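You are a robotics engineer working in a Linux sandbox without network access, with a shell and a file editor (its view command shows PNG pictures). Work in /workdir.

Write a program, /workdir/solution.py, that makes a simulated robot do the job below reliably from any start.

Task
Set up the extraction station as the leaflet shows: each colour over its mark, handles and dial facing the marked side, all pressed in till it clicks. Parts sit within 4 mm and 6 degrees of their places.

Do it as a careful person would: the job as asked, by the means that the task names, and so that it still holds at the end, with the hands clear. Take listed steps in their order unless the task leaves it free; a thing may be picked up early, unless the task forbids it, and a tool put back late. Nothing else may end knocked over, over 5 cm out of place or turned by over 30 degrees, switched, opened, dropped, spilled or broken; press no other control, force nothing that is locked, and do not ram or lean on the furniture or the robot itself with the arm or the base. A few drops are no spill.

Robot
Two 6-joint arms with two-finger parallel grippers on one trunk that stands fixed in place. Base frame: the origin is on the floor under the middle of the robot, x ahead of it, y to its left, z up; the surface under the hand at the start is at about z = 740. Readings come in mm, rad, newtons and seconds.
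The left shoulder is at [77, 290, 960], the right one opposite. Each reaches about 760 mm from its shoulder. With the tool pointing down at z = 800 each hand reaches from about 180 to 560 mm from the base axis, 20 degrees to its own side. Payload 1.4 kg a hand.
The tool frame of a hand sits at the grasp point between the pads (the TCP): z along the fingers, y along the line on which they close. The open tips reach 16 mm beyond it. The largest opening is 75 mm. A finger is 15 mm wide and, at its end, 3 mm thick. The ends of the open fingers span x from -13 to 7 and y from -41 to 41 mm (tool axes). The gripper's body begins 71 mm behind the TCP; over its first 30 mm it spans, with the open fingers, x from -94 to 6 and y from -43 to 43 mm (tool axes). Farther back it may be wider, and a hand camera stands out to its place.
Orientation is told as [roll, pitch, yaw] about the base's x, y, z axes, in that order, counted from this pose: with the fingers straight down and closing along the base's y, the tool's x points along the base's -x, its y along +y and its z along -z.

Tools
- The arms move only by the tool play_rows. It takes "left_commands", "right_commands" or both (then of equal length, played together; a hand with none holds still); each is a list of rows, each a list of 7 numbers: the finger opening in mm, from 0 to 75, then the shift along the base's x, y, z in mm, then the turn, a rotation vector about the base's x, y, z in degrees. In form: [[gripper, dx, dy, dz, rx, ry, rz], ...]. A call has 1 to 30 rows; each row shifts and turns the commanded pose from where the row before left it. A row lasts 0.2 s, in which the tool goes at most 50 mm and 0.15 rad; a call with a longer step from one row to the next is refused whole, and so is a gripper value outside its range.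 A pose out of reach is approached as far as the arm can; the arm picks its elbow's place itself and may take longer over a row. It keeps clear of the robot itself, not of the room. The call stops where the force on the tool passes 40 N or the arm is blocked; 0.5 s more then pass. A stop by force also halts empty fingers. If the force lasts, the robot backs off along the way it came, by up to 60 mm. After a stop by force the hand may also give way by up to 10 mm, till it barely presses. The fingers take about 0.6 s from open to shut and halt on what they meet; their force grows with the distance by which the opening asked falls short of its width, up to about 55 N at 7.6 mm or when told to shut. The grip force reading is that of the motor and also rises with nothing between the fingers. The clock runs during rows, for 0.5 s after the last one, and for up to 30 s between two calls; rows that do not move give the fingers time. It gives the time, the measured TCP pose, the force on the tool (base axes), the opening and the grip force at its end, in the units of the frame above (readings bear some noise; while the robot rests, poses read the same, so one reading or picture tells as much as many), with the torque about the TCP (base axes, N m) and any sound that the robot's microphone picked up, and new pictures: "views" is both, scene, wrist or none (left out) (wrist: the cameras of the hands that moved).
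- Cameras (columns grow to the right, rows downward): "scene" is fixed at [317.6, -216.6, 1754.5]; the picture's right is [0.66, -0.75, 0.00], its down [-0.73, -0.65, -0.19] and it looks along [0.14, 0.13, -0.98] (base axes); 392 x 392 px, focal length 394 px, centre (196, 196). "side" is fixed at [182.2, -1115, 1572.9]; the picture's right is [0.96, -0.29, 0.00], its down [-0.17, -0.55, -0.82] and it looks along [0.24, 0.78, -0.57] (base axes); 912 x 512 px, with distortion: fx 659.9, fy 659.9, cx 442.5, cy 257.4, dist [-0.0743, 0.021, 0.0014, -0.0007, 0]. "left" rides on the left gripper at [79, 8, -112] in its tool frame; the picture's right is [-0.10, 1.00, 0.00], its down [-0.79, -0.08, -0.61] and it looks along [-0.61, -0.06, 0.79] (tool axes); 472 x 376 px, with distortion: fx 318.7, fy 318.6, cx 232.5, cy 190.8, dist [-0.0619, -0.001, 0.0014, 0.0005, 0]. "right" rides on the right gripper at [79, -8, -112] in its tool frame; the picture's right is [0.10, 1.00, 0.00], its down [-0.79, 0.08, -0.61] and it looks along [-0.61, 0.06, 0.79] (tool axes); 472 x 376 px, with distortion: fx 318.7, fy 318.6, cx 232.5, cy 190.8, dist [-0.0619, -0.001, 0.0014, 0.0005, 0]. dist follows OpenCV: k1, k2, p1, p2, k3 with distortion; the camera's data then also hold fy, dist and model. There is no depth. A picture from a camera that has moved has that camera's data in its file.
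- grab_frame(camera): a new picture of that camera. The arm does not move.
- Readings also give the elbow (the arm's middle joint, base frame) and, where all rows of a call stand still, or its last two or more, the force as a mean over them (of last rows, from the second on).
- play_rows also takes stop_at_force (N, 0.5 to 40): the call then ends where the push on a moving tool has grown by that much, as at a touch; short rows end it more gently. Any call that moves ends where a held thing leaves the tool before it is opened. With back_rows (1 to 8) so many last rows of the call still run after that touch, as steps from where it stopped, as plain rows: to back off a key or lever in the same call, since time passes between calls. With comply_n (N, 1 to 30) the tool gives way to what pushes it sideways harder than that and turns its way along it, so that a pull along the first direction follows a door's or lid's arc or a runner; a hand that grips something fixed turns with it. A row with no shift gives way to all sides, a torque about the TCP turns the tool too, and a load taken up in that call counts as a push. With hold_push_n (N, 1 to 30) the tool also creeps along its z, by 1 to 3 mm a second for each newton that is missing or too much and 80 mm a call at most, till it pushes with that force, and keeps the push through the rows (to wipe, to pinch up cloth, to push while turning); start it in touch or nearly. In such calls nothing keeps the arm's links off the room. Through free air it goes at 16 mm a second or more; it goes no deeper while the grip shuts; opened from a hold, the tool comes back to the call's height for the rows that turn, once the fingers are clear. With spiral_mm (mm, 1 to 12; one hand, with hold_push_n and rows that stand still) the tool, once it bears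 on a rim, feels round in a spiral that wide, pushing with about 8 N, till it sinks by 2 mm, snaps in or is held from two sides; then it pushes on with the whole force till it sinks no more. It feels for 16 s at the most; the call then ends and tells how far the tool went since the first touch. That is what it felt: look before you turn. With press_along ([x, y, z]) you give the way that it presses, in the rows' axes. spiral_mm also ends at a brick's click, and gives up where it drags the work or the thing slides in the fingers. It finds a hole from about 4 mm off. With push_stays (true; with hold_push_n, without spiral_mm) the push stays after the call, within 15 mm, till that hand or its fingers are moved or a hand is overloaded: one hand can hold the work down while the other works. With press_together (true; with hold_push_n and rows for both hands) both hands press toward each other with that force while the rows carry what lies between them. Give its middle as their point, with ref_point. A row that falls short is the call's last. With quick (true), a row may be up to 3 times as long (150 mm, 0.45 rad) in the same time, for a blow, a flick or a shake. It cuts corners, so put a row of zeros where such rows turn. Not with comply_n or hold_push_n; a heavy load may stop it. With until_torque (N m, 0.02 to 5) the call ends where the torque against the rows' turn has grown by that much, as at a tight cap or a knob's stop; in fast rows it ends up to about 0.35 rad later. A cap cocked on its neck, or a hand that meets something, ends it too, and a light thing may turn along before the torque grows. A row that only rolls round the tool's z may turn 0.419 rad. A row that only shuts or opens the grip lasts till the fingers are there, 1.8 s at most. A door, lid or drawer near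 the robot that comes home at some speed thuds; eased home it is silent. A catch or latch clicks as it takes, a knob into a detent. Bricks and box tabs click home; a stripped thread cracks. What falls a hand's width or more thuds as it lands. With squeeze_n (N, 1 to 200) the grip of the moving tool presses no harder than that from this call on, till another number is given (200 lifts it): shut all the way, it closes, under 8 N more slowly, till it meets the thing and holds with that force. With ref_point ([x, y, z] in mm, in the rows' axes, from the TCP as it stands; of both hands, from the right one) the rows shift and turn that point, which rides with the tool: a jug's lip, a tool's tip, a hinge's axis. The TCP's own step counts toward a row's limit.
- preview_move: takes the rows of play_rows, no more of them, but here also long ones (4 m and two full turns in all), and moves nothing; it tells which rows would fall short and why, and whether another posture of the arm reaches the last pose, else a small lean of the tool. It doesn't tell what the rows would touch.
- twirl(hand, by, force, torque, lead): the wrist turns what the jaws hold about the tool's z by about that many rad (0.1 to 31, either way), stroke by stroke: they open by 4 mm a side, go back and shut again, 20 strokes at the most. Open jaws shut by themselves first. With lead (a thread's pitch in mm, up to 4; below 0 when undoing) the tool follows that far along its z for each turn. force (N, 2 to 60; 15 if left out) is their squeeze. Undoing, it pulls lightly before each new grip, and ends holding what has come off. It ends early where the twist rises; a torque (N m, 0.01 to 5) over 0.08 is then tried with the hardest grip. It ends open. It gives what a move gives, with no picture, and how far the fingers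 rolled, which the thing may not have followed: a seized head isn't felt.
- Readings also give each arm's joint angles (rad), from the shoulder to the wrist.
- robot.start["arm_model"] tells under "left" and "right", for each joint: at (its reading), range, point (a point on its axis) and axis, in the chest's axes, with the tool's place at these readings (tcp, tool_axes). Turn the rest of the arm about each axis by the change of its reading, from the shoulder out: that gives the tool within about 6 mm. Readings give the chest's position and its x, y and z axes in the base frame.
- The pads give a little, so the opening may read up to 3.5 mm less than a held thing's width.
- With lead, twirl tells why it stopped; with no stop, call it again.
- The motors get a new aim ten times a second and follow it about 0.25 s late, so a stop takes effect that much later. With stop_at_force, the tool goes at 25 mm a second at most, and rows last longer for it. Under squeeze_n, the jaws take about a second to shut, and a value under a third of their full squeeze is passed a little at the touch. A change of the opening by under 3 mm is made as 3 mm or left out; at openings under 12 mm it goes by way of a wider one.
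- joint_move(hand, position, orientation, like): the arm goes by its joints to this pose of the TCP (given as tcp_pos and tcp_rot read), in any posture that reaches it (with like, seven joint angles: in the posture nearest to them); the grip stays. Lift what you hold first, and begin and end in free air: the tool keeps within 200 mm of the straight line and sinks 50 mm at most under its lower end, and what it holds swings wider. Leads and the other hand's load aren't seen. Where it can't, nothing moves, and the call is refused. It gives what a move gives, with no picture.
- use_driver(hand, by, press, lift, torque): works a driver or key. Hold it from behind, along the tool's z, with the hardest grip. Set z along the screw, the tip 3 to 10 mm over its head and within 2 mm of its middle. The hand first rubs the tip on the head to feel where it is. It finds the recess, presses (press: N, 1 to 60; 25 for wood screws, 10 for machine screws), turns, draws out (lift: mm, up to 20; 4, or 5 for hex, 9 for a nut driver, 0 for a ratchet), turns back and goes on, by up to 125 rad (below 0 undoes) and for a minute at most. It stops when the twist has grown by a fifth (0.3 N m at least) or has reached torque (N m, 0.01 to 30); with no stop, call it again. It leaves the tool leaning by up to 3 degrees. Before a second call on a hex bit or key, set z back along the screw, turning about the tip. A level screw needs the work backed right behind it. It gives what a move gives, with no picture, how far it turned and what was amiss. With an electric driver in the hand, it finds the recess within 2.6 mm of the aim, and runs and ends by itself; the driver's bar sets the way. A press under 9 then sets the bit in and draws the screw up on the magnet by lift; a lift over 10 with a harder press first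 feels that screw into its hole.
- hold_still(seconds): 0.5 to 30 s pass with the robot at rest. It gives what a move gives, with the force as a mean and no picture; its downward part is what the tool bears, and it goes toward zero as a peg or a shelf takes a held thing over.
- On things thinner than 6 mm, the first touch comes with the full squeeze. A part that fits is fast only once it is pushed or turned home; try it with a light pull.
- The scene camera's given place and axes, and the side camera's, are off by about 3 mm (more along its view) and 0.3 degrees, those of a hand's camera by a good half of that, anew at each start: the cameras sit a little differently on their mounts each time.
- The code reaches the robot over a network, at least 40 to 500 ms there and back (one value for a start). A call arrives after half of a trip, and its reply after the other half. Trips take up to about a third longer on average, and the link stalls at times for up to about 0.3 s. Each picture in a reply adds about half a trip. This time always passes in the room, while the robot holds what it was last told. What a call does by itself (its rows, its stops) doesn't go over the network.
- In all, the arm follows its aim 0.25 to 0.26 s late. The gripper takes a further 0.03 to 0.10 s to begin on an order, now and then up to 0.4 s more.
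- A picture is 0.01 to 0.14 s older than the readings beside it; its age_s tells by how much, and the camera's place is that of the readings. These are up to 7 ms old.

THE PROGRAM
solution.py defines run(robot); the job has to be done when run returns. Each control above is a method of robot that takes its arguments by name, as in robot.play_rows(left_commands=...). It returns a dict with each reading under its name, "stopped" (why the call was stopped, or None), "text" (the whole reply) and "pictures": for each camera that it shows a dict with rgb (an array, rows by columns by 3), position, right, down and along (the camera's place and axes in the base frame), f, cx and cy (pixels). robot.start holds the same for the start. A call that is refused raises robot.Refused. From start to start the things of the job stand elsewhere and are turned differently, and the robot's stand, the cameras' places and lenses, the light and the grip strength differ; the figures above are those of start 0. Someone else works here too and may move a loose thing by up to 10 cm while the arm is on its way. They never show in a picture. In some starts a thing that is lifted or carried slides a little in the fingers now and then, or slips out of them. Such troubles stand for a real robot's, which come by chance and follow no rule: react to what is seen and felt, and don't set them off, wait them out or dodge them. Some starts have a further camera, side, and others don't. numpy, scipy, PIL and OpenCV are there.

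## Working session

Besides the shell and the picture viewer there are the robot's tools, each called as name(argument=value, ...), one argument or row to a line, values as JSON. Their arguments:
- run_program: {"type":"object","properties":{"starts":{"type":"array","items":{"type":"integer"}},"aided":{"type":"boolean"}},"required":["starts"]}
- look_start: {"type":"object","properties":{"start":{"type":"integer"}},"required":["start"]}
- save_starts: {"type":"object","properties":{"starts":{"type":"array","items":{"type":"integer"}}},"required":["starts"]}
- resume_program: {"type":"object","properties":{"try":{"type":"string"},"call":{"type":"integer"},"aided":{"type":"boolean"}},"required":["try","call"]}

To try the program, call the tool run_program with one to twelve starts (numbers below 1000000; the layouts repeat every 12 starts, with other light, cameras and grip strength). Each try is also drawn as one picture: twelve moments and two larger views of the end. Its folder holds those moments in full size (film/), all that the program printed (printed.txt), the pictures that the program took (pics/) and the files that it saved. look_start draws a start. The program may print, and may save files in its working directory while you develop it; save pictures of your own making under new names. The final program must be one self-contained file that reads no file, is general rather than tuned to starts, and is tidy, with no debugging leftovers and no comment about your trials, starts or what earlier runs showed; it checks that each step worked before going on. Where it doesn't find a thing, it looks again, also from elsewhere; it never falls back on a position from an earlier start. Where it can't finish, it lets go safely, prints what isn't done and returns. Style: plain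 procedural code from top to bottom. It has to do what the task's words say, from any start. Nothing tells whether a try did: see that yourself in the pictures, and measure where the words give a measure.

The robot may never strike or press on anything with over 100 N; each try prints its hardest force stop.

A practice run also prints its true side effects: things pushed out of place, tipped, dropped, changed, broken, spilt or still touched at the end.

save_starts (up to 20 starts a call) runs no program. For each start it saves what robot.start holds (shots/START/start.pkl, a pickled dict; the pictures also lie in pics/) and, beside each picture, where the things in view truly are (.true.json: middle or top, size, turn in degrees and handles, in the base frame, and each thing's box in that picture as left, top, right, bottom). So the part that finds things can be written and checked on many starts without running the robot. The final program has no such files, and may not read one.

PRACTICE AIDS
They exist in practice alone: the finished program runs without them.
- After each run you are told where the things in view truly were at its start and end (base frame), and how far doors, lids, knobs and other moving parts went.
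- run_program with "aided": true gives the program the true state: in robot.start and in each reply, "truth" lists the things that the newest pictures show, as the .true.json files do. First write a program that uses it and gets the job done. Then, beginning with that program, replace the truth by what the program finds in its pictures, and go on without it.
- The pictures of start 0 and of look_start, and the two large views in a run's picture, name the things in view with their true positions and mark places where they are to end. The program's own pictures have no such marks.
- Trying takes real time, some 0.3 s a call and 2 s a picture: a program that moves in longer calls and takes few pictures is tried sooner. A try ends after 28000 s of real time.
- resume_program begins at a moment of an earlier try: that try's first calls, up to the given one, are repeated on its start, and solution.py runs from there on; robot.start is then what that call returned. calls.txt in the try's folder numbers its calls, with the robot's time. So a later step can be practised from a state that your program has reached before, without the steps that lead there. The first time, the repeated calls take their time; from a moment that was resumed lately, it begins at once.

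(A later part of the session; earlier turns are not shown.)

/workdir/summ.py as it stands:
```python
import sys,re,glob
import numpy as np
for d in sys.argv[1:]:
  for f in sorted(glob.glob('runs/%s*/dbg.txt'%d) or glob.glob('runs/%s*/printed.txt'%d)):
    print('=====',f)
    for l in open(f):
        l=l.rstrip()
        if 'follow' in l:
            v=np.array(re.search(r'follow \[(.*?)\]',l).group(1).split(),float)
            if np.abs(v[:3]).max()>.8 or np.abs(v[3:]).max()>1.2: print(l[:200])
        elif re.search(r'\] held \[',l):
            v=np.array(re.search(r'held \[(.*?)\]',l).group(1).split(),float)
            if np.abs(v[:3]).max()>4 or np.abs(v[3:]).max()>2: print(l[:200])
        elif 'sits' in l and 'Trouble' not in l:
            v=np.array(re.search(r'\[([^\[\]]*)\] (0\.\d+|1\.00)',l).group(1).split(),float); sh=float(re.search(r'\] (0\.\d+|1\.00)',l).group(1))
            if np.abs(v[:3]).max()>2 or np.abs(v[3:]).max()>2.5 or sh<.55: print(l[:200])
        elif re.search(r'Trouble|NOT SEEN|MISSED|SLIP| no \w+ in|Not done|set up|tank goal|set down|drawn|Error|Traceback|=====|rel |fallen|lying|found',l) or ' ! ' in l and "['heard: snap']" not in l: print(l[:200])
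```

```bash
cd /workdir; sed -n 325,346p src/e_steps.py; cat src/c_arm.py; cat src/d_debug.py
```

```text
def put_down():
    """Frees the right hand: its load goes to a clear place on the bench."""
    name, held = S['right']['load'], S['right']['held']
    level, T = S['map'][name][2, 3], pose('right') @ held
    if name == 'tank':
        places = [flat((*T[:2, 3], level), heading(T))] + [raised(place, level - BENCH) for place in WORKPLACES]
    else:
        level = min(level, BENCH + 5)
        places = [flat((x, y, level), -95) for x, y in ((440, -370), (480, -330), (340, -370), (470, -260))]
    end = max(places, key=lambda place: min(room(name, place), 30)) @ inv(held)
    travel('right', raised(end, 110), pose('right')[2, 3], 20)
    set_down(end)


def body_grasp(name, T):
    spec = BODIES[name]
    over = raised(S['map']['tank'], spec['seat'] + spec['depth'] + 25)
    return grasp_pose('right', spec['point'], spec['yaw'], range(0, 35, 10) if name == 'rack' else (0, 10), [T, raised(T, 110), over])


def draw_near():
    """Hooks the open fingers behind the top's bar and slides it to where the hand can take it from above."""


# ---------------------------------------------------------------- the arms
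# The joints are springs with friction: each trails its aim by LAG, on the side it came from.
# Every path is therefore aimed that much ahead, and a push is made by aiming past the stop.

JOINTS = [0, 1, 3, 4, 5, 6]
LAG = np.array([6, 13, 12, 9, 7, 10]) * 1e-3  # rad
STIFFNESS = np.array([80, 80, 80, 10, 10, 10]) * 1e3  # N mm per rad
DOWN = np.diag([-1., 1, -1])
SIDE = dict(left=1, right=-1)
S = {}  # the robot, its last reply, and under each hand's name that arm's state


class Trouble(Exception):
    """A step can't be finished."""


def tool(p, pitch, yaw):
    """A hand at p whose fingers lean by pitch toward the heading yaw."""
    return frame(p, Rotation.from_euler('yz', [-pitch, yaw], degrees=True).as_matrix() @ DOWN)


def raised(T, height):
    return frame(Z * height) @ T


def reading(hand):
    reply = S['reply']
    return frame(reply[hand + '_tcp_pos'], Rotation.from_euler('xyz', reply[hand + '_tcp_rot']).as_matrix() @ DOWN)


def pose(hand):
    """The hand's reading, with the lean taken out that its camera has shown it to have."""
    return twisted(reading(hand), np.r_[0, 0, 0, S[hand]['skew']])


def as_read(hand, T):
    return twisted(T, np.r_[0, 0, 0, -S[hand]['skew']])


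def angles(hand):
    return np.array(S['reply'][hand + '_joint angles'])[JOINTS]


def width(hand):
    return S['reply'][hand + '_width']


def chain(hand, q):
    """The tool's pose and Jacobian at these joint angles."""
    model, T, axes, points = S[hand]['model'], S['chest'], [], []
    for j, angle in zip(JOINTS, q):
        axis, point = unit(np.array(model['axis'][j])), np.array(model['point'][j])
        axes.append(T[:3, :3] @ axis)
        points.append(apply(T, point))
        R = turn(axis * (angle - model['at'][j]))
        T = T @ frame(point - R @ point, R)
    T = T @ frame(model['tcp'], Rotation.from_matrix(np.array(model['tool_axes']).T).as_matrix())
    return T, np.hstack([np.cross(axes, T[:3, 3] - np.array(points)), axes]).T


def solve(hand, T, q=None):
    """Joint angles and Jacobian for a pose, and whether the arm gets there with room to spare."""
    low, high = np.array(S[hand]['model']['range'])[JOINTS].T
    q, scale = angles(hand) if q is None else q, np.array([1, 1, 1, 200, 200, 200])
    for _ in range(40):
        at, J = chain(hand, q)
        e, A = twist(at, as_read(hand, T)) * scale, J * scale[:, None]
        if norm(e) < .02:
            break
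        step = np.linalg.solve(A.T @ A + 30 * np.eye(6), A.T @ e)
        q = np.clip(q + step * min(1, .3 / np.abs(step).max()), low, high)
    return q, J, norm(e) < 1 and np.all(q > low + [.05, .05, .5, .05, .05, .05]) and np.all(q < high - .05)


def within_reach(hand, T):
    """T, drawn toward the shoulder as far as it takes for the arm to get there."""
    inward = unit((apply(S['chest'], S[hand]['model']['point'][0]) - T[:3, 3]) * [1, 1, 0])
    return next((near for near in (frame(k * inward) @ T for k in range(0, 120, 10)) if solve(hand, near)[2]), T)


def call(name, **arguments):
    try:
        S['reply'] = getattr(S['robot'], name)(**arguments)
    except S['robot'].Refused as refusal:
        raise Trouble('a move was refused (%s)' % refusal)
    S['snapped'] |= 'heard: snap' in S['reply']['text']
    dbg_call(name, arguments)  #DBG
    return S['reply']


def jump(hand, T):
    """Goes a short way by the joints, which also makes the arm's aim known."""
    T = as_read(hand, T)
    rot = Rotation.from_matrix(T[:3, :3] @ DOWN).as_euler('xyz')
    call('joint_move', hand=hand, position=T[:3, 3].tolist(), orientation=rot.tolist(), like=list(S['reply'][hand + '_joint angles']))
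    S[hand].update(aim=T, lag=np.zeros(6))


def aim_at(hand, T, J, longest=48):
    """The rows that take the aim to where it holds the hand at T, with the force that it is to bring to bear."""
    arm = S[hand]
    wrench = np.r_[arm['force'], np.cross(T[:3, :3] @ arm['lever'], arm['force'])]
    aim = twisted(as_read(hand, T), arm['bias'] + J @ (arm['lag'] + J.T @ wrench / STIFFNESS))
    step, arm['aim'] = twist(arm['aim'], aim), aim
    n = int(max(norm(step[:3]) / longest, norm(step[3:]) / min(.145, longest / 150))) + 1
    return [[float(arm['opening']), *(step[:3] / n).tolist(), *np.degrees(step[3:] / n).tolist()]] * n


def path(hand, legs):
    """The rows that lead straight through the legs, each a pose and a pace in mm per row."""
    arm, rows, start = S[hand], [], pose(hand)
    q = solve(hand, start)[0]
    for goal, pace in legs:
        d = twist(start, goal)
        n = int(max(norm(d[:3]) / pace, norm(d[3:]) / min(.12, pace / 150))) + 1
        for k in range(1, n + 1):
            T, before = twisted(start, d * k / n), q
            q, J, _ = solve(hand, T, q)
            arm['lag'] = np.where(np.abs(q - before) > .003 / n, np.sign(q - before) * LAG, arm['lag'])
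            rows += aim_at(hand, T, J)
        start = goal
    return rows


def bearing(hand, T, force, lever=None, pace=8):
    """The rows after which a hand resting at T bears on a point of its frame with this force."""
    S[hand].update(force=np.array(force, float), lever=S[hand]['lever'] if lever is None else lever)
    return aim_at(hand, T, solve(hand, T)[1], pace)


def play(hand, rows):
    """Plays the rows, and sees to it that they were played out and that the hand still has its load."""
    arm = S[hand]
    for k in range(0, len(rows), 30):
        reply = call('play_rows', **{hand + '_commands': rows[k:k + 30]})
        halt = reply['stopped'] or 'out of reach' in reply['text'] and 'the %s hand fell short' % hand
        if halt or arm['load'] and width(hand) < arm['gripped'] - 4:
            arm.update(aim=reading(hand), lag=np.zeros(6))
            call('hold_still', seconds=.5)
            if arm['load'] and width(hand) < arm['gripped'] - 4:
                halt = 'what the %s hand held slipped out' % hand
                if isinstance(arm['load'], str):
                    T = pose(hand) @ arm['held']
                    S['map'][arm['load']] = flat((*T[:2, 3], BENCH), heading(T))
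                dbg('SLIP at', pose(hand)[:3, 3], tn(arm['load']))  #DBG
                arm.update(load=None, force=0 * Z)
            jump(hand, pose(hand))
            raise Trouble(halt or 'the grip gave way')


def move(hand, *legs):
    play(hand, path(hand, legs))


def grip(hand, opening):
    S[hand]['opening'] = opening
    play(hand, [[float(opening)] + [0.0] * 6] * 2)
    S[hand]['gripped'] = width(hand)


def run_up(hand, T):
    """The legs by which every joint comes to T moving as it would to go on downward."""
    J = solve(hand, T)[1]
    rate = np.linalg.solve(J, [0, 0, -1, 0, 0, 0])
    sign = np.where(np.abs(rate) > 1e-4, np.sign(rate), 1)
    start = twisted(T, -J @ (sign * np.maximum(np.abs(rate) * 22, [.016, .03, .03, .03, .016, .016])))
    return [(start, 25)] * 3 + [(T, 4)]


def settle(hand, T, within=1.5, tries=3):
    """Comes to rest at T, always from the same side, and learns how far off the aim that ends."""
    most = np.array([7, 7, 9, .03, .03, .03])
    for _ in range(tries):
        move(hand, *run_up(hand, T))
        e = twist(pose(hand), T)
        S[hand]['bias'] = np.clip(S[hand]['bias'] + .7 * e, -most, most)
        dbg('settle', hand, six(e), 'bias', six(S[hand]['bias']))  #DBG
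        if norm(e * [1, 1, .4, 40, 40, 20]) < within:
            break


def snap(hand):
    """A new picture from that hand's camera, without what its fingers hide; H is the hand's pose in it."""
    picture = S['robot'].grab_frame(camera=hand)['pictures'][hand]
    view = make_view(picture)
    H = twisted(view['T'] @ inv(S[hand]['mount']), np.r_[0, 0, 0, S[hand]['skew']])
    view = covered(dict(view, T=H @ frame(-S[hand]['middle'] * Y) @ S[hand]['mount'], H=H), gripper_bodies(H, width(hand)), 5)
    dbg_view(hand, view, picture)  #DBG
    return view


def levelled(hand, H, T):
    """T stands upright in truth, so its lean as seen from H is the hand's: takes it out of both."""
    R = turn(np.cross(T[:3, 2], Z))
    S[hand]['skew'] = Rotation.from_matrix(R @ turn(S[hand]['skew'])).as_rotvec()
    return frame(H[:3, 3] - R @ H[:3, 3], R) @ T


def wake(robot):
    start = robot.start
    if dbg_resume(robot): return  #DBG
    S.update(robot=robot, reply=start, snapped=False, chest=frame(start['chest position'], np.array(start['chest axes']).T))
    for hand in SIDE:
        S[hand] = dict(model=start['arm_model'][hand], mount=inv(reading(hand)) @ make_view(start['pictures'][hand])['T'],
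                       aim=reading(hand), lag=np.zeros(6), bias=np.zeros(6), skew=np.zeros(3),
                       force=np.zeros(3), lever=np.zeros(3), opening=75, middle=0.0, load=None, gripped=0.0)


import pickle, re, os
np.set_printoptions(precision=1, suppress=True, linewidth=220)
LOG = []
DBG = open('dbg.txt', 'w')
import builtins
def print(*a, **k):
    builtins.print(*a, **k)
    if 'file' not in k: builtins.print(*a, file=DBG, flush=True)
def dbg(*a):
    print('[%d %.0fs]' % (len(LOG), S['reply']['time_s']), *[('%.2f' % x if isinstance(x, (float, np.floating)) else x) for x in a], flush=True, file=DBG)
def dbg_call(name, arguments):
    r = S['reply']
    LOG.append(dict(name=name, args=arguments, reply={k: v for k, v in r.items() if k != 'pictures'},
                    state={h: {k: v for k, v in S[h].items() if k in ('aim', 'lag', 'bias', 'skew')} for h in SIDE}))
    extra = [l for l in r['text'].split('\n') if l.strip() and not re.match(r'(left_|right_|time_s|chest |\w+ joints allow)', l)]
    if r['stopped'] or extra: dbg('   !', r['stopped'], extra)
VIEWS = []
def dbg_view(hand, view, picture):
    view['id'] = len(VIEWS)
    ok, jpg = cv2.imencode('.png', picture['rgb'])
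    VIEWS.append(dict(hand=hand, picture=dict(picture, rgb=jpg), H=view['H'], T=view['T'], width=width(hand), call=len(LOG), truth=S['reply'].get('truth')))
def dbg_save():
    pickle.dump((LOG, VIEWS), open('log.pkl', 'wb'))
def truth(name):
    return [(t['centre'], t['yaw'], t['tilt']) for t in S['reply'].get('truth', []) if name in t['name']]
STATE = None
def dbg_resume(robot):
    if STATE is None: return False
    import base64
    S.update(pickle.loads(base64.b64decode(STATE)))
    S.update(robot=robot)
    for p in S['parts']: p.update(PARTS[p['kind']])
    for h in SIDE: S[h].setdefault('bias', np.zeros(6))
    for h in SIDE:
        if isinstance(S[h]['load'], dict): S[h]['load'] = [p for p in S['parts'] if p['at'] == 'hand'][0]
    return True
def dbg_mark(tag):
    pickle.dump(dict({k: v for k, v in S.items() if k not in ('robot',)}, parts=[dict(p, model=None) for p in S['parts']], reply={k: v for k, v in S['reply'].items() if k != 'pictures'}, mark=tag), open('state_%s.pkl' % tag, 'wb'))
    dbg('=====', tag, 'calls so far', len(LOG) + len(VIEWS))
def dbg_fit(view, name, T, share, met):
    VIEWS[view['id']].setdefault('fits', []).append((name, T, share, met, [dict(p, model=None) for p in S['parts']], list(S['done'])))
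    dbg('  see #%d' % view['id'], name, T[:3, 3], 'rpy', Rotation.from_matrix(T[:3, :3]).as_euler('xyz', degrees=True), share, int(met))
def tn(part):
    if isinstance(part, str): return truth(dict(rack='rack', top='tank top', tank='vacuum tank', stand='stand')[part])
    return truth('gauge' if part['kind'] == 'gauge' else COLOURS[part['colour']] + dict(tube=' fraction', stopcock=' stop', cartridge=' sorb')[part['kind']])
def rpy(T): return Rotation.from_matrix(T[:3, :3]).as_euler('xyz', degrees=True)
def six(d): return np.r_[d[:3], np.degrees(d[3:])]
def dbg_skip(step): return step in S['done'] if isinstance(step, str) else step['at'] == step['host']
def dbg_try(view, name, guess, wide):
    VIEWS[view['id']].setdefault('tries', []).append((name, guess, wide, [dict(p, model=None) for p in S['parts']], list(S['done']), S['right']['load'], cv2.imencode('.png', view['free'])[1]))
```

```bash
cd /workdir; python3 summ.py 026 2>&1 | sed -n '197,420p' | grep -v " rel " | grep -v "=====.*calls so far"
```

```text
The station is set up.
===== runs/026_start22/dbg.txt
[3 3s]   no top in #3
[10 22s] tank goal [405. -90.] lift 30
[16 34s] set down tank [([386.0, -91.0, 786.0], -159.0, 0)]
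[18 39s]   no rack in #7
[81 176s]   no top in #30
[82 179s]   no top in #31
[83 182s]   no top in #32
[88 195s] drawn [([488.0, -340.0, 758.0], -111.0, 0)] [-1.8  3.3 -2.1  0.9  0.2  0.3]
[176 391s]    follow [ 1.  -0.4  0.1 -0.2 -1.1  0.8] 13.60 [([366.0, -20.0, 928.0], -159.0, 1)]
The station is set up.
===== runs/026_start23/dbg.txt
[3 3s]   no top in #3
[4 8s]   no top in #4
[10 20s] tank goal [405. -75.] lift 105
[16 36s] set down tank [([393.0, -90.0, 786.0], -159.0, 0)]
[18 41s]   no rack in #7
[83 189s]   no top in #31
[87 199s] drawn [([480.0, -340.0, 758.0], -111.0, 0)] [ 4.3  0.9  0.3  0.2 -1.5  0.4]
The station is set up.
===== runs/026_start24/dbg.txt
[3 3s]   no top in #3
[4 9s]   no top in #4
[11 24s] tank goal [405. -90.] lift 30
[17 36s] set down tank [([389.0, -94.0, 786.0], -154.0, 0)]
[19 41s]   no rack in #8
[86 189s]   no top in #33
[91 202s] drawn [([482.0, -338.0, 758.0], -105.0, 0)] [ 2.8  2.1 -1.1 -0.1 -0.8  0.1]
[150 338s]   MISSED red stopcock
[154 345s]   MISSED red stopcock
[158 352s]   MISSED red stopcock
[162 359s]   MISSED red stopcock
[166 365s]   MISSED red stopcock
[171 376s]   MISSED red stopcock
The station is set up.
===== runs/026_start25/dbg.txt
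[3 3s]   no top in #3
[10 23s] tank goal [405. -90.] lift 30
[16 35s] set down tank [([391.0, -106.0, 786.0], -160.0, 0)]
[18 40s]   no rack in #7
[85 194s]   no top in #35
[86 199s]   no top in #36
[87 204s]   no top in #37
Trouble with the top: the top is out of reach.
[91 212s]   no top in #39
[95 226s] drawn [([490.0, -340.0, 758.0], -109.0, 0)] [-3.3  3.7 -3.7  0.3  0.6  0.1]
[120 288s]    follow [-0.3  0.1  0.1  0.1  0.3 -2.5] 12.90 [([336.0, -45.0, 917.0], -163.0, 1)]
[140 336s]   MISSED yellow stopcock
The station is set up.
===== runs/026_start26/dbg.txt
[3 4s]   no top in #3
[9 26s] tank goal [405. -90.] lift 30
[15 41s] set down tank [([388.0, -104.0, 786.0], -161.0, 0)]
[17 47s]   no rack in #6
[87 239s]   no top in #34
[91 255s] drawn [([487.0, -341.0, 758.0], -111.0, 0)] [-3.5  2.7 -1.6  0.5  1.2  0.6]
[119 341s]   MISSED blue stopcock
[140 396s]   MISSED yellow stopcock
[146 412s]   MISSED yellow stopcock
[150 420s]   MISSED yellow stopcock
[154 428s]   MISSED yellow stopcock
[158 436s]   MISSED yellow stopcock
[162 445s]   MISSED yellow stopcock
[186 508s]   MISSED red stopcock
[192 522s]   MISSED red stopcock
[196 530s]   MISSED red stopcock
The station is set up.
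===== runs/026_start27/dbg.txt
[9 20s] tank goal [405. -90.] lift 30
[15 33s] set down tank [([386.0, -90.0, 786.0], -157.0, 0)]
[17 38s]   no rack in #6
[81 181s]   no top in #31
[82 186s]   no top in #32
[83 190s]   no top in #33
Trouble with the top: the top is out of reach.
[87 198s]   no top in #35
[91 210s] drawn [([481.0, -340.0, 758.0], -109.0, 0)] [ 1.1  2.4  0.4  0.4 -0.5 -0.2]
[121 286s]   MISSED blue stopcock
[123 288s]    follow [-0.3 -0.6  0.2 -1.   0.3 -2.5] 12.50 [([346.0, -101.0, 885.0], -161.0, 1)]
[125 293s]   MISSED blue stopcock
The station is set up.
```

```bash
cd /workdir; cat tr.py; python3 tr.py 26s27 "red stop" | awk 'NR%1==0' | head -80
```

```text
from lib import *
# tr.py run name... : truth of things over the calls
L,V=runlog(sys.argv[1]);last=None
for i,l in enumerate(L):
    r=l['reply'];t=[(x['name'][:9],x['centre'],x['yaw'],x['tilt']) for x in r.get('truth',[]) if any(n in x['name'] for n in sys.argv[2:])]
    if t!=last: print(i+1,'%.0fs'%r['time_s'],r['left_tcp_pos'],r['left_width'],t)
    last=t
1 1s [336.4, 122.4, 961.3] 74.9 [('red stopc', [427.0, 47.0, 775.0], -85.0, 0)]
37 87s [512.6, 140.2, 825.5] 14.4 [('red stopc', [427.0, 47.0, 775.0], -84.0, 0)]
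113 264s [429.4, 87.6, 791.0] 12.9 [('red stopc', [426.0, 50.0, 775.0], -85.0, 0)]
155 355s [433.6, 43.3, 793.2] 12.5 [('red stopc', [426.0, 50.0, 776.0], -95.0, 2)]
156 357s [435.3, 41.8, 875.0] 12.5 [('red stopc', [427.0, 48.0, 857.0], -95.0, 2)]
157 361s [413.7, -14.0, 930.1] 12.5 [('red stopc', [410.0, 3.0, 913.0], -167.0, 1)]
158 363s [437.3, -80.7, 908.4] 12.5 [('red stopc', [435.0, -63.0, 890.0], -166.0, 1)]
159 367s [438.7, -80.1, 896.6] 12.5 [('red stopc', [437.0, -62.0, 878.0], -166.0, 1)]
160 368s [437.7, -80.7, 885.6] 12.5 [('red stopc', [436.0, -63.0, 868.0], -166.0, 1)]
162 371s [436.8, -80.6, 882.7] 12.5 [('red stopc', [436.0, -63.0, 867.0], -165.0, 0)]
191 434s [392.9, -97.3, 936.0] 13.7 [('red stopc', [437.0, -64.0, 867.0], -165.0, 0)]
205 466s [438.8, -80.2, 936.5] 13.7 [('red stopc', [437.0, -64.0, 867.0], -166.0, 0)]
229 525s [285.3, -143.9, 840.8] 45.6 [('red stopc', [438.0, -64.0, 867.0], -165.0, 0)]
```

```bash
cd /workdir; awk '/===== yellow_stopcock/,/===== red_stopcock/' runs/026_start27/dbg.txt | cut -c1-220; echo; awk '/===== yellow_cartridge/,/===== red_cartridge/' runs/026_start27/dbg.txt | cut -c1-220
```

```text
[151 345s] ===== yellow_stopcock calls so far 210
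[152 350s]   see #59 stand [494.3  95.9 744.9] rpy [ -0.6   1.5 -86.6] 0.91 306
[152 350s] approach stand pitch 30.00 off [ 0.2 -2.8  2.1  1.2  0.6 -0.3]
[153 352s] settle left [ 1.2 -1.   1.3 -0.2 -0.2  0.1] bias [ 2.6 -0.9  3.1 -0.2 -0.1  0.2]
[154 354s]   at grasp [-0.1  1.3  0.1]
[155 355s] grip red stopcock 12.50 [([426.0, 50.0, 776.0], -95.0, 2)]
[155 355s]   see #60 stand [493.7  90.7 744.8] rpy [ -0.   -0.  -86.8] 0.82 201
[155 355s]   see #60 ('stopcock', 0) [430.5  43.4 763.1] rpy [ -0.    0.4 -87.2] 0.42 11
[155 355s]   held [-0.   3.5 -0.8  0.4 -0.4  0.3] middle -0.00 1.07
[157 361s]   see #61 ('stopcock', 0) [412.7 -11.4 900.4] rpy [   0.8    0.4 -159.4] 0.51 12
[157 361s]    follow [-0.   0.5  0.5  0.8  0.  -0.6] 12.50 [([410.0, 3.0, 913.0], -167.0, 1)]
[157 361s]   see #61 top [392.4 -96.4 826.1] rpy [   1.3    0.4 -158.4] 0.77 185
[158 363s]   see #62 ('stopcock', 0) [436.3 -77.6 878.6] rpy [   0.2    0.3 -158.6] 0.50 12
[158 363s]    follow [ 0.   0.  -0.  -0.1  0.  -0.2] 12.50 [([435.0, -63.0, 890.0], -166.0, 1)]
[158 363s]   see #62 top [392.3 -95.1 826.4] rpy [   0.    -0.  -158.2] 0.89 232
[158 363s]   hover off [ 0.9  0.3 -8.3 -0.   0.3  0.3]
[159 367s] settle left [-0.5 -0.3 -0.5  0.3  0.3 -0.1] bias [ 2.2 -1.1  2.7  0.1  0.1  0.1]
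[160 368s]   entry 0 [-0.5 -0.3  0.5  0.2 -0.2  0.2] [([436.0, -63.0, 868.0], -166.0, 1)]
[161 369s]   push 5 [-1.1 -0.  -0.7  0.3 -0.   0.1] [([436.0, -63.0, 868.0], -166.0, 1)]  [-3.0, 2.5, 6.3]
[162 371s]   push 10 [-1.4 -0.2 -2.4  0.9  0.5  0.2] [([436.0, -63.0, 867.0], -165.0, 0)]  [-2.6, 3.0, 13.2]
[163 372s]    ! None ['heard: snap']
[163 372s]   push 13 [-1.3  0.4 -4.2  1.3  1.   0.3] [([436.0, -63.0, 867.0], -165.0, 0)]  [-3.1, 3.0, 17.1]
[166 378s]   see #63 top [392.4 -95.1 827.3] rpy [   0.1   -0.  -158.3] 0.83 226
[166 378s]   see #63 ('stopcock', 0) [437.4 -78.  855.5] rpy [  -0.     0.  -159.6] 0.68 31
[166 378s]   sits red stopcock [ 0.3 -0.7 -0.8  0.1 -0.  -1.3] 0.68 [([436.0, -63.0, 867.0], -165.0, 0)] [([393.0, -86.0, 838.0], -157.0, 0)]
[166 378s] ===== red_stopcock calls so far 230

[196 442s] ===== yellow_cartridge calls so far 270
[197 447s]   see #74 stand [493.5  98.2 746.3] rpy [ -0.6   1.6 -86.6] 0.94 199
[197 447s] approach stand pitch 35.00 off [-1.1 -0.4  0.8  1.6  0.6 -0. ]
[198 450s] settle left [ 0.5  0.5 -0.6 -0.2 -0.6  0.1] bias [ 3.1 -0.5  3.8 -0.4 -0.2  0.2]
[199 452s]   at grasp [-0.2  0.5 -0.4]
[200 453s] grip red cartridge 13.70 [([474.0, 56.0, 777.0], -86.0, 2)]
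[200 453s]   see #75 stand [493.4  92.9 745.6] rpy [ -0.   -0.2 -87. ] 0.84 157
[200 453s]   see #75 ('cartridge', 0) [473.6  47.6 749.9] rpy [  0.1  -1.9 -86.9] 0.55 21
[200 453s]   held [-0.   3.1 -0.6  0.1  1.8  0.4] middle 0.01 1.07
[202 459s]   see #76 ('cartridge', 0) [414.2  -9.5 899.6] rpy [   0.4    1.  -158.4] 0.49 18
[202 459s]    follow [-0.4 -0.3 -0.1 -0.2  0.4 -0.2] 13.70 [([413.0, -1.0, 927.0], -157.0, 1)]
[202 459s]   see #76 top [394.1 -97.2 827.3] rpy [   1.4    0.4 -158.2] 0.78 290
[203 461s]   see #77 ('cartridge', 0) [438.  -77.6 906.8] rpy [   0.8    0.3 -158.7] 0.58 22
[203 461s]    follow [-0.2  0.1  0.   0.2  0.2 -0.3] 13.70 [([438.0, -69.0, 932.0], -157.0, 1)]
[203 461s]   see #77 top [393.3 -95.3 827.6] rpy [   0.1    0.  -157.9] 0.84 322
[203 461s]   hover off [ 0.3 -0.3 -8.2  0.5  0.6  0.7]
[204 465s] settle left [-0.4  0.4 -0.9  0.4  0.3 -0.1] bias [ 2.8 -0.2  3.1 -0.1  0.   0.1]
[205 466s]   entry 0 [-0.1 -0.1  5.7 -0.3 -0.2  0.1] [([438.0, -68.0, 915.0], -156.0, 0)]
[206 467s]   push 5 [-0.6 -0.1  3.9  0.1  0.2  0.2] [([438.0, -69.0, 915.0], -156.0, 0)]  [-5.1, 4.9, 6.0]
[207 469s]    ! None ['heard: snap']
[207 469s]   push 10 [-0.4 -0.  -3.5  0.8  0.8  0.3] [([438.0, -69.0, 909.0], -156.0, 1)]  [-3.1, 3.1, 10.7]
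[210 474s]   see #78 top [393.7 -95.  827.5] rpy [   0.     0.  -158.2] 0.88 291
[210 474s]   see #78 ('cartridge', 0) [438.1 -76.8 883.2] rpy [  -0.5   -0.  -158.2] 0.93 74
[210 474s]   sits red cartridge [-0.1  0.3 -0.1  0.4  0.2 -0. ] 0.93 [([438.0, -69.0, 909.0], -156.0, 0)] [([394.0, -87.0, 838.0], -157.0, 0)]
[210 474s] ===== red_cartridge calls so far 289
```

```bash
cd /workdir; cat src/b_models.py; cat raw.py show.py
```

```text
# ---------------------------------------------------------------- the things

PORT = np.array([113, 0, 50.5])


def port_model(eye):
    foot = PORT * [1, 1, 0]
    c = [rim(eye, PORT, 8.5, -1, YELLOW, -1), flanks(eye, foot, 8.5, 41.2, 50.5, YELLOW, 3),
         rim(eye, foot + 41.2 * Z, 8.5, 1, YELLOW),
         circle(PORT - 1.5 * Z, 3.3, -1, DARK, 12, shown=spokes(12) @ unit((eye - PORT) * [1, 1, 0]) < 0),
         outline(eye, (84, -11.5, 23.8), (125, 11.5, 41.1), DARK, 2, 6)]
    return np.vstack(c), [(113, 0, 8.5, 41.2, 47.6), ((84, -11.5, 23.8), (125, 11.5, 41.1))]


def tank_model(eye):
    port, solids = port_model(eye)
    c = [port, outline(eye, (-84, -42, 2), (84, 42, 92), EDGE, 2, 8)]
    for colour, x in enumerate(STATIONS):
        x0, x1, y, z0, z1 = x - 12.1, x + 12.1, -42.2, 9.4, 22
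        c += [line((x0, y, z0), (x1, y, z0), Z, colour), line((x0, y, z1), (x1, y, z1), -Z, colour),
              line((x0, y, z0), (x0, y, z1), X, colour, k=5), line((x1, y, z0), (x1, y, z1), -X, colour, k=5)]
    c += [circle(np.array([x, y, .5]), 7, -1, DARK, 12) for x in (-74, 74) for y in (-33, 33)]
    a, b = np.array([-108, 0, 33]), np.array([-90, 0, 33])
    e = unit(np.cross(X, eye - a))
    c += [line(a + side * 3.6 * e, b + side * 3.6 * e, -side * e, YELLOW, k=6) for side in (-1, 1)]
    return np.vstack(c), solids


def rack_model(eye):
    c = [outline(eye, (-72.5, -25, 36.7), (72.5, 25, 42.2), LIGHT, 9), outline(eye, (-76.5, -34, 0), (76.5, 34, 5), LIGHT, 9)]
    for colour, x in enumerate(STATIONS):
        centre = np.array([x, 0, 42.2])
        c += [circle(centre, 13, -1, colour, 32), circle(centre, 9.2, 1, colour, 32)]
    for foot in (-24 * X, 24 * X):
        c += [flanks(eye, foot, 5.8, 44, 76, DARK), rim(eye, foot + 42.2 * Z, 5.8, 1, DARK, k=12),
              rim(eye, foot + 80 * Z, 4.6, -1, DARK, -1, k=12)]
    return np.vstack(c), [(-24, 0, 6.3, 42.2, 80), (24, 0, 6.3, 42.2, 80), ((-72.5, -25, 36.7), (72.5, 25, 42.2)),
                          ((-72, -20, 4), (-66, 20, 41)), ((66, -20, 4), (72, 20, 41))]


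def top_model(eye):
    c = [outline(eye, (-85, -43, 12), (85, 43, 20), LIGHT, 6)]
    for colour, x in enumerate(STATIONS):
        centre = np.array([x, 0, 37])
        c += [circle(centre, 11.3, -1, colour, 32), circle(centre, 7.4, 1, colour, 32), circle(centre, 3, -1, DARK, 12)]
    for side in (-1, 1):
        c += [line((-68, 13 * side, 37), (68, 13 * side, 37), -side * Y, LIGHT, side * eye[1] > 30),
              line((-79, 43 * side, 20), (79, 43 * side, 20), -side * Y, LIGHT, side * eye[1] > 90)]
        peg = np.array([72 * side, 30 * np.sign(eye[1]), 0])
        for angle in (-1, 1):
            e = turn(angle * Z) @ unit((eye - peg) * [1, 1, 0])
            c.append(line(peg + 2.2 * e, peg + 5.3 * e + 4 * Z, -e, DARK, k=7))
    return np.vstack(c), [((-68, -13, 20), (68, 13, 37)), ((-84, -42, 13), (84, 42, 19))]


def block_model(eye):
    return outline(eye, (-66, -88, 0), (66, 88, 26), DARK, 8, 16), [((-65, -87, 1), (65, 87, 25.5))]


def band(eye, r, z0, z1, colour, k=6):
    return np.vstack([flanks(eye, 0 * Z, r, z0, z1, colour, k), rim(eye, z0 * Z, r, 1, colour)])


def tube_model(eye, colour):
    return np.vstack([band(eye, 8.1, 52.4, 70, colour), rim(eye, 70 * Z, 8.1, -1, colour),
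                      flanks(eye, 0 * Z, 8.1, 14, 50, LIGHT)]), [(0, 0, 8.2, 8, 75)]


def cartridge_model(eye, colour):
    return np.vstack([band(eye, 7.8, 42.3, 57.9, colour), rim(eye, 57.9 * Z, 7.8, -1, colour),
                      circle(66 * Z, 6.4, 1, LIGHT, 16), rim(eye, 66 * Z, 9.3, -1, LIGHT, -1),
                      flanks(eye, 0 * Z, 7.6, 9, 42, LIGHT, 10), rim(eye, 8.5 * Z, 7.6, 1, LIGHT)]), [(0, 0, 7.5, 9, 63)]


def stopcock_model(eye, colour):
    lo, hi = np.array([-2.1, -15.8, 9.4]), np.array([2.1, -10.2, 26.5])
    c = [band(eye, 6.9, 26.5, 34.7, colour, 4), rim(eye, 34.7 * Z, 6.9, -1, colour, -1), outline(eye, lo, hi, colour, .5, 3)]
    for p in corners(lo, hi)[::2]:
        out = np.sign(p - (lo + hi) / 2) * [1, 1, 0]
        facing = out * (eye - p) > 0
        c.append(line(p, p + Z * 17.1, -unit(out), colour, facing[0] != facing[1], 5))
    return np.vstack(c), [(0, 0, 6.9, 8, 33), (lo, hi)]


def gauge_model(eye, colour):
    centre = 41 * Z
    lean = spokes(32, Y) @ unit(eye - centre)
    return np.vstack([circle(centre - 7.8 * Y, 18, -1, LIGHT, 32, Y, eye[1] < -20),
                      circle(centre + 7.8 * Y, 19.8, -1, DARK, 32, Y, lean * eye[1] < -.15 * abs(eye[1])),
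                      circle(centre - 7.8 * Y, 19.8, -1, DARK, 32, Y, lean * eye[1] > .15 * abs(eye[1])),
                      *[line((7 * side, -4, 9.5), (7 * side, -4, 18), -side * X, YELLOW, k=6) for side in (-1, 1)]
                      ]), [((-16, -7, 30), (16, 7, 52))]


# For each kind of part: its model, radius and length; over its foot, the height of its colour and of
# the grip; in the stand, its row, its foot's height and its hole's radius; at the station, what takes
# it, its foot's height there, how deep it goes in, how far it may stand proud before it is pressed, and
# the opening with which the fingers leave it.
PARTS = {kind: dict(zip('model r length band grip row foot hole host seat depth proud leave'.split(), values)) for kind, values in dict(
    tube=(tube_model, 8.1, 75, 61, 73, 22, 12, 8.6, 'rack', 4.0, 38, 5, 20),
    stopcock=(stopcock_model, 6.9, 35, 31, 31, -66, 18, 3.0, 'top', 29.0, 8, 5, 34),
    cartridge=(cartridge_model, 7.8, 66, 50, 48, -22, 4, 8.3, 'top', 55.7, 8, 10, 34),
    gauge=(gauge_model, 19.8, 61, 41, 50, 66, 18, 3.3, 'tank', 42.6, 8, 5, 45)).items()}


def part_model(part):
    return lambda eye: part['model'](eye, part['colour'])


def hole_model(part):
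    return lambda eye: (circle((26 - part['foot']) * Z, part['hole'], -1, DARK, 16), [])


def part_corners(part):
    return corners((-part['r'], -part['r'], 0), (part['r'], part['r'], part['length']))


def seat_of(part):
    return np.array([PORT[0] if part['kind'] == 'gauge' else STATIONS[part['colour']], 0, part['seat']])


def full_stock():
    return [dict(spec, kind=kind, colour=COLOUR, at='stand', place=np.array([x, spec['row'], spec['foot']]))
            for kind, spec in PARTS.items() for x in ([0] if kind == 'gauge' else [-44, 0, 44])]


def stand_model(parts):
    return joined((block_model, 0 * Z), *[((part_model if p['at'] == 'stand' else hole_model)(p), p['place']) for p in parts])


def stand_spots(parts):
    spots = [(*p['place'][:2], p['foot'] + p['band'], p['colour'], .5) for p in parts if p['at'] == 'stand' and p['kind'] != 'gauge']
    spots += [(x, y, 20, DARK, .25) for x in (-58, -22, 22, 58) for y in (-80, -44, 0, 44, 80)]
    return spots + [(x, y, 20, DARK, -.15) for x in (-84, 84) for y in (-60, 0, 60)] + [
        (x, y, 20, DARK, -.15) for x in (-40, 0, 40) for y in (-115, 110)]


def ring_spots(y, z):
    return [(x, y, z, colour, 1) for colour, x in enumerate(STATIONS)]
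from lib import *
# raw.py run scale x0 y0 x1 y1 ids...   (upright picture coordinates)
L,V=runlog(sys.argv[1]);s=float(sys.argv[2]);x0,y0,x1,y1=map(int,sys.argv[3:7]);ims=[]
for i in map(int,sys.argv[7:]):
    im=np.ascontiguousarray(getview(V[i])['rgb'][::-1,::-1][y0:y1,x0:x1])
    im=cv2.resize(im,None,fx=s,fy=s,interpolation=cv2.INTER_CUBIC);cv2.putText(im,'#%d'%i,(5,25),0,.8,(255,255,0),2);ims.append(im)
sheet(ims)
from lib import *
# show.py run scale ids...
L,V=runlog(sys.argv[1]);s=float(sys.argv[2]);ims=[]
for i in map(int,sys.argv[3:]):
    v=getview(V[i]);it=[]
    for name,T,sh,met,stock,done in V[i].get('fits',[]):
        S.update(parts=[dict(p,**PARTS[p['kind']]) for p in stock],done=done);it.append((port_model if name=='port' else model_of(name)[0] if isinstance(name,str) else part_model(dict(PARTS[name[0]],colour=name[1])),T))
    im=draw(v,it,s,crop=False);cv2.putText(im,'#%d %s'%(i,V[i]['hand']),(5,25),0,.8,(255,255,0),2);ims.append(im)
sheet(ims)
```

```bash
cd /workdir; cat src/a_vision.py
```

```text
"""Sets up the extraction station: rack, tubes, top, stopcocks, cartridges, gauge.

Poses are 4 x 4 matrices in mm. A thing's frame has its origin under its middle, X toward the
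blue end and Z up; marks, handles and dial face its -Y. An arm's readings are off by some degrees,
so each arm keeps its own map of the things and works from what its camera sees from close by.
"""
from itertools import permutations

import cv2
import numpy as np
from scipy.ndimage import map_coordinates
from scipy.spatial.transform import Rotation

X, Y, Z = np.eye(3)
RED, YELLOW, BLUE, COLOUR, LIGHT, DARK, EDGE = range(7)
COLOURS = ('red', 'yellow', 'blue')
STATIONS = (-48, 0, 48)
BENCH = 740.0
inv, norm = np.linalg.inv, np.linalg.norm


# ---------------------------------------------------------------- geometry

def unit(v):
    return v / (norm(v, axis=-1, keepdims=True) + 1e-12)


def turn(v):
    return Rotation.from_rotvec(v).as_matrix()


def frame(p=(0, 0, 0), R=np.eye(3)):
    T = np.eye(4)
    T[:3, :3], T[:3, 3] = R, p
    return T


def flat(p, yaw=0.0):
    return frame(p, turn(Z * np.radians(yaw)))


def apply(T, p):
    return np.asarray(p, float) @ T[:3, :3].T + T[:3, 3]


def heading(T):
    return np.degrees(np.arctan2(T[1, 0], T[0, 0]))


def twist(A, B):
    """The shift and the turn, in base axes, that lead from pose A to pose B."""
    return np.r_[B[:3, 3] - A[:3, 3], Rotation.from_matrix(B[:3, :3] @ A[:3, :3].T).as_rotvec()]


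def twisted(T, d):
    return frame(T[:3, 3] + d[:3], turn(d[3:]) @ T[:3, :3])


def corners(lo, hi):
    return np.array([(x, y, z) for x in (lo[0], hi[0]) for y in (lo[1], hi[1]) for z in (lo[2], hi[2])], float)


# ---------------------------------------------------------------- pictures

def make_view(picture):
    rgb = picture['rgb'].astype(np.float32)
    r, g, b = np.moveaxis(rgb, 2, 0)
    hues = [r - np.maximum(g, b), np.minimum(r, g) - b, b - np.maximum(r, g)]
    light = .7 * r + .3 * g
    axes = np.array([picture['right'], picture['down'], picture['along']], float).T
    return dict(T=frame(picture['position'], Rotation.from_matrix(axes).as_matrix()),
                rgb=picture['rgb'],  #DBG
                f=np.array([picture['f'], picture.get('fy', picture['f'])]),
                c=np.array([picture['cx'], picture['cy']]),
                dist=np.array(picture.get('dist', np.zeros(5)), float),
                maps=np.array(hues + [np.max(hues, 0), light, -light, light]),
                value=rgb.max(2), free=np.ones(light.shape, np.uint8))


def project(view, p):
    c = apply(inv(view['T']), p)
    z = np.maximum(c[..., 2], 1.0)
    x, y = np.clip(c[..., 0] / z, -1.3, 1.3), np.clip(c[..., 1] / z, -1.3, 1.3)
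    k1, k2, p1, p2, k3 = view['dist']
    r = x * x + y * y
    s = 1 + r * (k1 + r * (k2 + r * k3))
    u = x * s + 2 * p1 * x * y + p2 * (r + 2 * x * x)
    v = y * s + 2 * p2 * x * y + p1 * (r + 2 * y * y)
    return np.stack([u, v], -1) * view['f'] + view['c']


def in_sight(view, uv):
    h, w = view['free'].shape
    u, v = np.round(uv[..., 0]).astype(int), np.round(uv[..., 1]).astype(int)
    return (u > 2) & (u < w - 3) & (v > 2) & (v < h - 3) & (view['free'][v.clip(0, h - 1), u.clip(0, w - 1)] > 0)


def covered(view, bodies, margin=3):
    """The view without what lies behind these convex bodies, each given by its corners."""
    free = view['free'].copy()
    for body in bodies:
        hull = cv2.convexHull(np.round(project(view, body)).astype(np.int32))
        cv2.fillConvexPoly(free, hull, 0)
        cv2.polylines(free, [hull], True, 0, 2 * margin)
    return dict(view, free=free)


def gripper_bodies(H, opening):
    tip = [(7.5, 0, 16), (7.5, 1.5, 16), (-6, 0, 17), (8, 6.2, -13), (8, 0, -13), (-24, 0, -13)]
    root = tip[3:] + [(8, 23.4, -54), (8, 25, -70), (8, 0, -70), (-50, 0, -44)]
    bodies = [(np.array(part) + Y * opening / 2) * [1, side, 1] for part in (tip, root) for side in (-1, 1)]
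    return [apply(H, body) for body in bodies + [corners((-20, -60, -80), (8, 60, -58))]]


# ---------------------------------------------------------------- contours
# A contour point is a row: place (3), tangent (3), the way to the side on which its channel
# reads higher (3), channel, shown. A model gives, for an eye in its frame, such rows and the
# solids that may hide them: boxes (low, high) and upright cylinders (x, y, radius, z0, z1).

def contour(p, tangent, inward, channel, shown=True):
    k = len(p)
    return np.column_stack([p, np.broadcast_to(tangent, (k, 3)), np.broadcast_to(inward, (k, 3)),
                            np.full(k, channel), np.broadcast_to(shown, k)])


def line(a, b, inward, channel, shown=True, k=8):
    a, b = np.array(a, float), np.array(b, float)
    return contour(a + np.outer((np.arange(k) + 1) / (k + 1), b - a), unit(b - a), inward, channel, shown)


def spokes(k, axis=Z):
    t = (np.arange(k) + .5) * 2 * np.pi / k
    return np.outer(np.cos(t), X) + np.outer(np.sin(t), np.cross(axis, X))


def circle(centre, r, side, channel, k=24, axis=Z, shown=True):
    e = spokes(k, axis)
    return contour(centre + r * e, np.cross(axis, e), side * e, channel, shown)


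def rim(eye, centre, r, up, channel, half=1, k=20):
    """The near (half 1) or far (half -1) arc of a circle round an upright cylinder."""
    e = spokes(k)
    return contour(centre + r * e, np.cross(Z, e), up * Z, channel, half * (e @ unit((eye - centre) * [1, 1, 0])) > .3)


def flanks(eye, foot, r, z0, z1, channel, k=6):
    """The two straight outlines of an upright cylinder."""
    d = (eye - foot) * [1, 1, 0]
    s = min(r / norm(d), .9)
    sides = [s * unit(d) + side * np.sqrt(1 - s * s) * np.cross(Z, unit(d)) for side in (-1, 1)]
    return np.vstack([line(foot + r * e + z0 * Z, foot + r * e + z1 * Z, -e, channel, k=k) for e in sides])


def outline(eye, lo, hi, channel, trim=0.0, k=10):
    """The level edges of a box that bound it as seen from the eye."""
    box, out = np.array([lo, hi], float), []
    for axis, side in ((0, -1), (0, 1), (1, -1), (1, 1)):
        a, b, inward = box[1].copy(), box[1].copy(), -side * np.eye(3)[axis]
        a[axis] = b[axis] = box[(side + 1) // 2, axis]
        a[1 - axis], b[1 - axis] = box[0, 1 - axis] + trim, box[1, 1 - axis] - trim
        if side * (eye[axis] - a[axis]) > 0:
            a[2], b[2], inward = box[0, 2], box[0, 2], Z
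        out.append(line(a, b, inward, channel, k=k))
    return np.vstack(out)


def joined(*pieces):
    """One model made of several, each given as (model, place)."""
    def model(eye):
        rows, solids = [], []
        for piece, place in pieces:
            place = np.array(place, float)
            c, s = piece(eye - place)
            rows.append(c + np.r_[place, np.zeros(8)])
            solids += [b + (place if len(b) == 2 else place[[0, 1, 0, 2, 2]] * [1, 1, 0, 1, 1]) for b in map(np.array, s)]
        return np.vstack(rows), solids
    return model


def obstacle(model):
    """A model that only hides things."""
    return lambda eye: (np.zeros((0, 11)), model(eye)[1])


def hidden(eye, p, solids):
    d = eye - p + 1e-9
    length, out = norm(d, axis=1), np.zeros(len(p), bool)
    for solid in solids:
        if len(solid) == 2:
            a, b = (solid[0] - p) / d, (solid[1] - p) / d
            t0, t1 = np.minimum(a, b).max(1), np.maximum(a, b).min(1)
        else:
            x, y, r, z0, z1 = solid
            o, dd = p[:, :2] - [x, y], (d[:, :2] ** 2).sum(1)
            mid = -(o * d[:, :2]).sum(1) / dd
            half = np.sqrt(np.maximum(mid ** 2 - ((o ** 2).sum(1) - r * r) / dd, 0))
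            a, b = (z0 - p[:, 2]) / d[:, 2], (z1 - p[:, 2]) / d[:, 2]
            t0, t1 = np.maximum(mid - half, np.minimum(a, b)), np.minimum(mid + half, np.maximum(a, b))
        out |= (t0 < 1) & ((t1 > t0) & (t0 * length > 3) | ((t1 - np.maximum(t0, 0)) * length > 6))
    return out


# ---------------------------------------------------------------- fitting

def find_edges(view, model, T, reach):
    """Looks across the model's contours, up to reach pixels, for the steps that they should show."""
    eye = apply(inv(T), view['T'][:3, 3])
    c, solids = model(eye)
    c = c[c[:, 10] > 0]
    uv = project(view, apply(T, c[:, :3]))
    along = unit(project(view, apply(T, c[:, :3] + .1 * c[:, 3:6])) - uv)
    across = along[:, ::-1] * [1, -1]
    side = ((project(view, apply(T, c[:, :3] + c[:, 6:9])) - uv) * across).sum(1)
    keep = in_sight(view, uv) & (np.abs(side) > .1) & ~hidden(eye, c[:, :3], solids)
    c, uv, along, across = c[keep], uv[keep], along[keep], (across * np.sign(side)[:, None])[keep]
    s = np.arange(-reach - 1.5, reach + 1.51, .5)
    grid = uv[:, None, None] + s[:, None, None] * across[:, None, None] + np.c_[[-1, 0, 1]] * along[:, None, None]
    channel = np.broadcast_to(c[:, 9, None, None], grid.shape[:3])
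    profile = map_coordinates(view['maps'], [channel, grid[..., 1], grid[..., 0]], order=1, mode='nearest').mean(2)
    level = map_coordinates(view['value'], [grid[:, 2:-2, 1, 1], grid[:, 2:-2, 1, 0]], order=1, mode='nearest')
    step = (profile[:, 4:] + profile[:, 3:-1] - profile[:, 1:-3] - profile[:, :-4]) / 2
    step = np.where(c[:, 9:10] == EDGE, np.abs(step), step)
    contrast, s, i = step / (level + 20), s[2:-2], np.arange(len(c))
    peak = (step[:, 1:-1] >= step[:, :-2]) & (step[:, 1:-1] > step[:, 2:]) & in_sight(view, grid[:, 3:-3, 1])
    k = np.argmax(peak * np.minimum(contrast[:, 1:-1], .25) * np.exp(-.5 * (s[1:-1] / reach) ** 2), 1) + 1
    before, at, after = step[i, k - 1], step[i, k], step[i, k + 1]
    weight = peak[i, k - 1] * np.clip((contrast[i, k] - .03) / .07, 0, 1)
    offset = np.where(weight > 0, s[k] + .25 * (before - after) / np.minimum(before - 2 * at + after, -1e-6), 0)
    return c[:, :3], uv + offset[:, None] * across, across, weight


def fit(view, model, T0, spread=(25, 25, 25, 6, 6, 15), reaches=(11, 8, 5, 3, 2, 2), pivot=(0, 0, 0)):
    """Moves the model from T0 onto the picture's edges; spread (mm, degrees) is how far off T0 may be.

    Gives the pose, the share of the contour points in sight that were met, and their number."""
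    def pose(d):
        R = turn(d[3:])
        return T0 @ frame(pivot - R @ pivot + d[:3], R)

    def miss(d):
        return ((project(view, apply(pose(d), points)) - uv) * across).sum(1)

    prior = np.diag(1 / np.r_[spread[:3], np.radians(spread[3:])] ** 2)
    d = np.zeros(6)
    for reach in reaches:
        points, uv, across, weight = find_edges(view, model, pose(d), reach)
        if weight.sum() < 6:
            return T0, 0.0, 0
        for scale in (reach / 2, reach / 3, reach / 4):
            e = miss(d)
            A = np.array([(miss(d + h) - e) / h.sum() for h in np.diag([.01] * 3 + [1e-4] * 3)]).T
            w = weight / (1 + (e / scale) ** 2) ** 2 / scale ** 2
            d = d - np.linalg.solve(A.T @ (A * w[:, None]) + prior, A.T @ (w * e) + prior @ d)
    met = weight * (np.abs(miss(d)) < 1)
    return pose(d), met.mean(), met.sum()


def spot_maps(view):
    """For each channel that spots use, how clearly each free pixel shows it, from 0 to 1."""
    hues = view['maps'][:LIGHT] / (view['value'] + 20)
    hues = (hues - np.median(hues, axis=(1, 2), keepdims=True).clip(0) - .1) / .15
    dark = (.8 - view['maps'][LIGHT] / np.median(view['maps'][LIGHT][view['free'] > 0])) / .15
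    return {channel: (np.clip(m, 0, 1) * view['free']).astype(np.float32)
            for channel, m in [*enumerate(hues), (DARK, dark)]}


def spread_out(layer, channel, sigma):
    layer = cv2.GaussianBlur(layer, (0, 0), sigma)
    return layer if channel == DARK else np.sqrt(np.minimum(layer, .4) / .4)


def aligned(view, spots, T, span=30):
    """T, moved by up to span mm across the line of sight to where its spots look most right."""
    maps = spot_maps(view)
    scale = view['f'][0] / max(apply(inv(view['T']), T[:3, 3])[2], 50)
    ticks = np.linspace(-span, span, 41) * scale
    du, dv = np.meshgrid(ticks, ticks)
    layers = {channel: spread_out(maps[channel], channel, 6 * scale) for channel in {spot[3] for spot in spots}}
    score = 0
    for x, y, z, channel, weight in spots:
        u, v = project(view, apply(T, (x, y, z)))
        score = score + weight * map_coordinates(layers[channel], [v + dv, u + du], order=1)
    k = np.argmax(score)
    return frame(view['T'][:3, :3] @ [du.flat[k], dv.flat[k], 0] / scale) @ T


def search(view, spots, centre, span, level, count):
    """Upright poses round a centre at which a thing's spots (x, y, z, channel, weight) look right."""
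    cell, pad = 3.0, 45
    n = int(span / cell)
    ticks = np.arange(-n - pad, n + pad + 1) * cell
    gx, gy = np.meshgrid(centre[0] + ticks, centre[1] + ticks, indexing='ij')
    maps = spot_maps(view)
    found = []
    for floor in (level - 22, level, level + 22):
        layers = {}
        for z, channel in {spot[2:4] for spot in spots}:
            uv = project(view, np.dstack([gx, gy, np.full_like(gx, floor + z)])).astype(np.float32)
            layers[z, channel] = spread_out(cv2.remap(maps[channel], uv[..., 0], uv[..., 1], cv2.INTER_LINEAR), channel, 7 / cell)
        for yaw in range(-180, 180, 6):
            score = 0
            for x, y, z, channel, weight in spots:
                i, j = np.round(apply(flat((0, 0, 0), yaw), (x, y, 0))[:2] / cell).astype(int) + pad
                score = score + weight * layers[z, channel][i:i + 2 * n + 1, j:j + 2 * n + 1]
            for _ in range(2):
                i, j = np.unravel_index(score.argmax(), score.shape)
                found.append((score[i, j], flat((gx[i + pad, j + pad], gy[i + pad, j + pad], floor), yaw)))
                score[max(i - 15, 0):i + 16, max(j - 15, 0):j + 16] = -9
    poses = []
    for score, T in sorted(found, key=lambda f: -f[0]):
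        if score > .9 and len(poses) < count and all(
                norm(twist(T, other) * [1, 1, .3, 0, 0, 100]) > 25 for other in poses):
            poses.append(T)
    return poses
```

```bash
cd /workdir; OMP_NUM_THREADS=1 python3 raw.py 26s27 3 130 90 350 290 59 60 61 62 63 78
```

```text
(no output)
```

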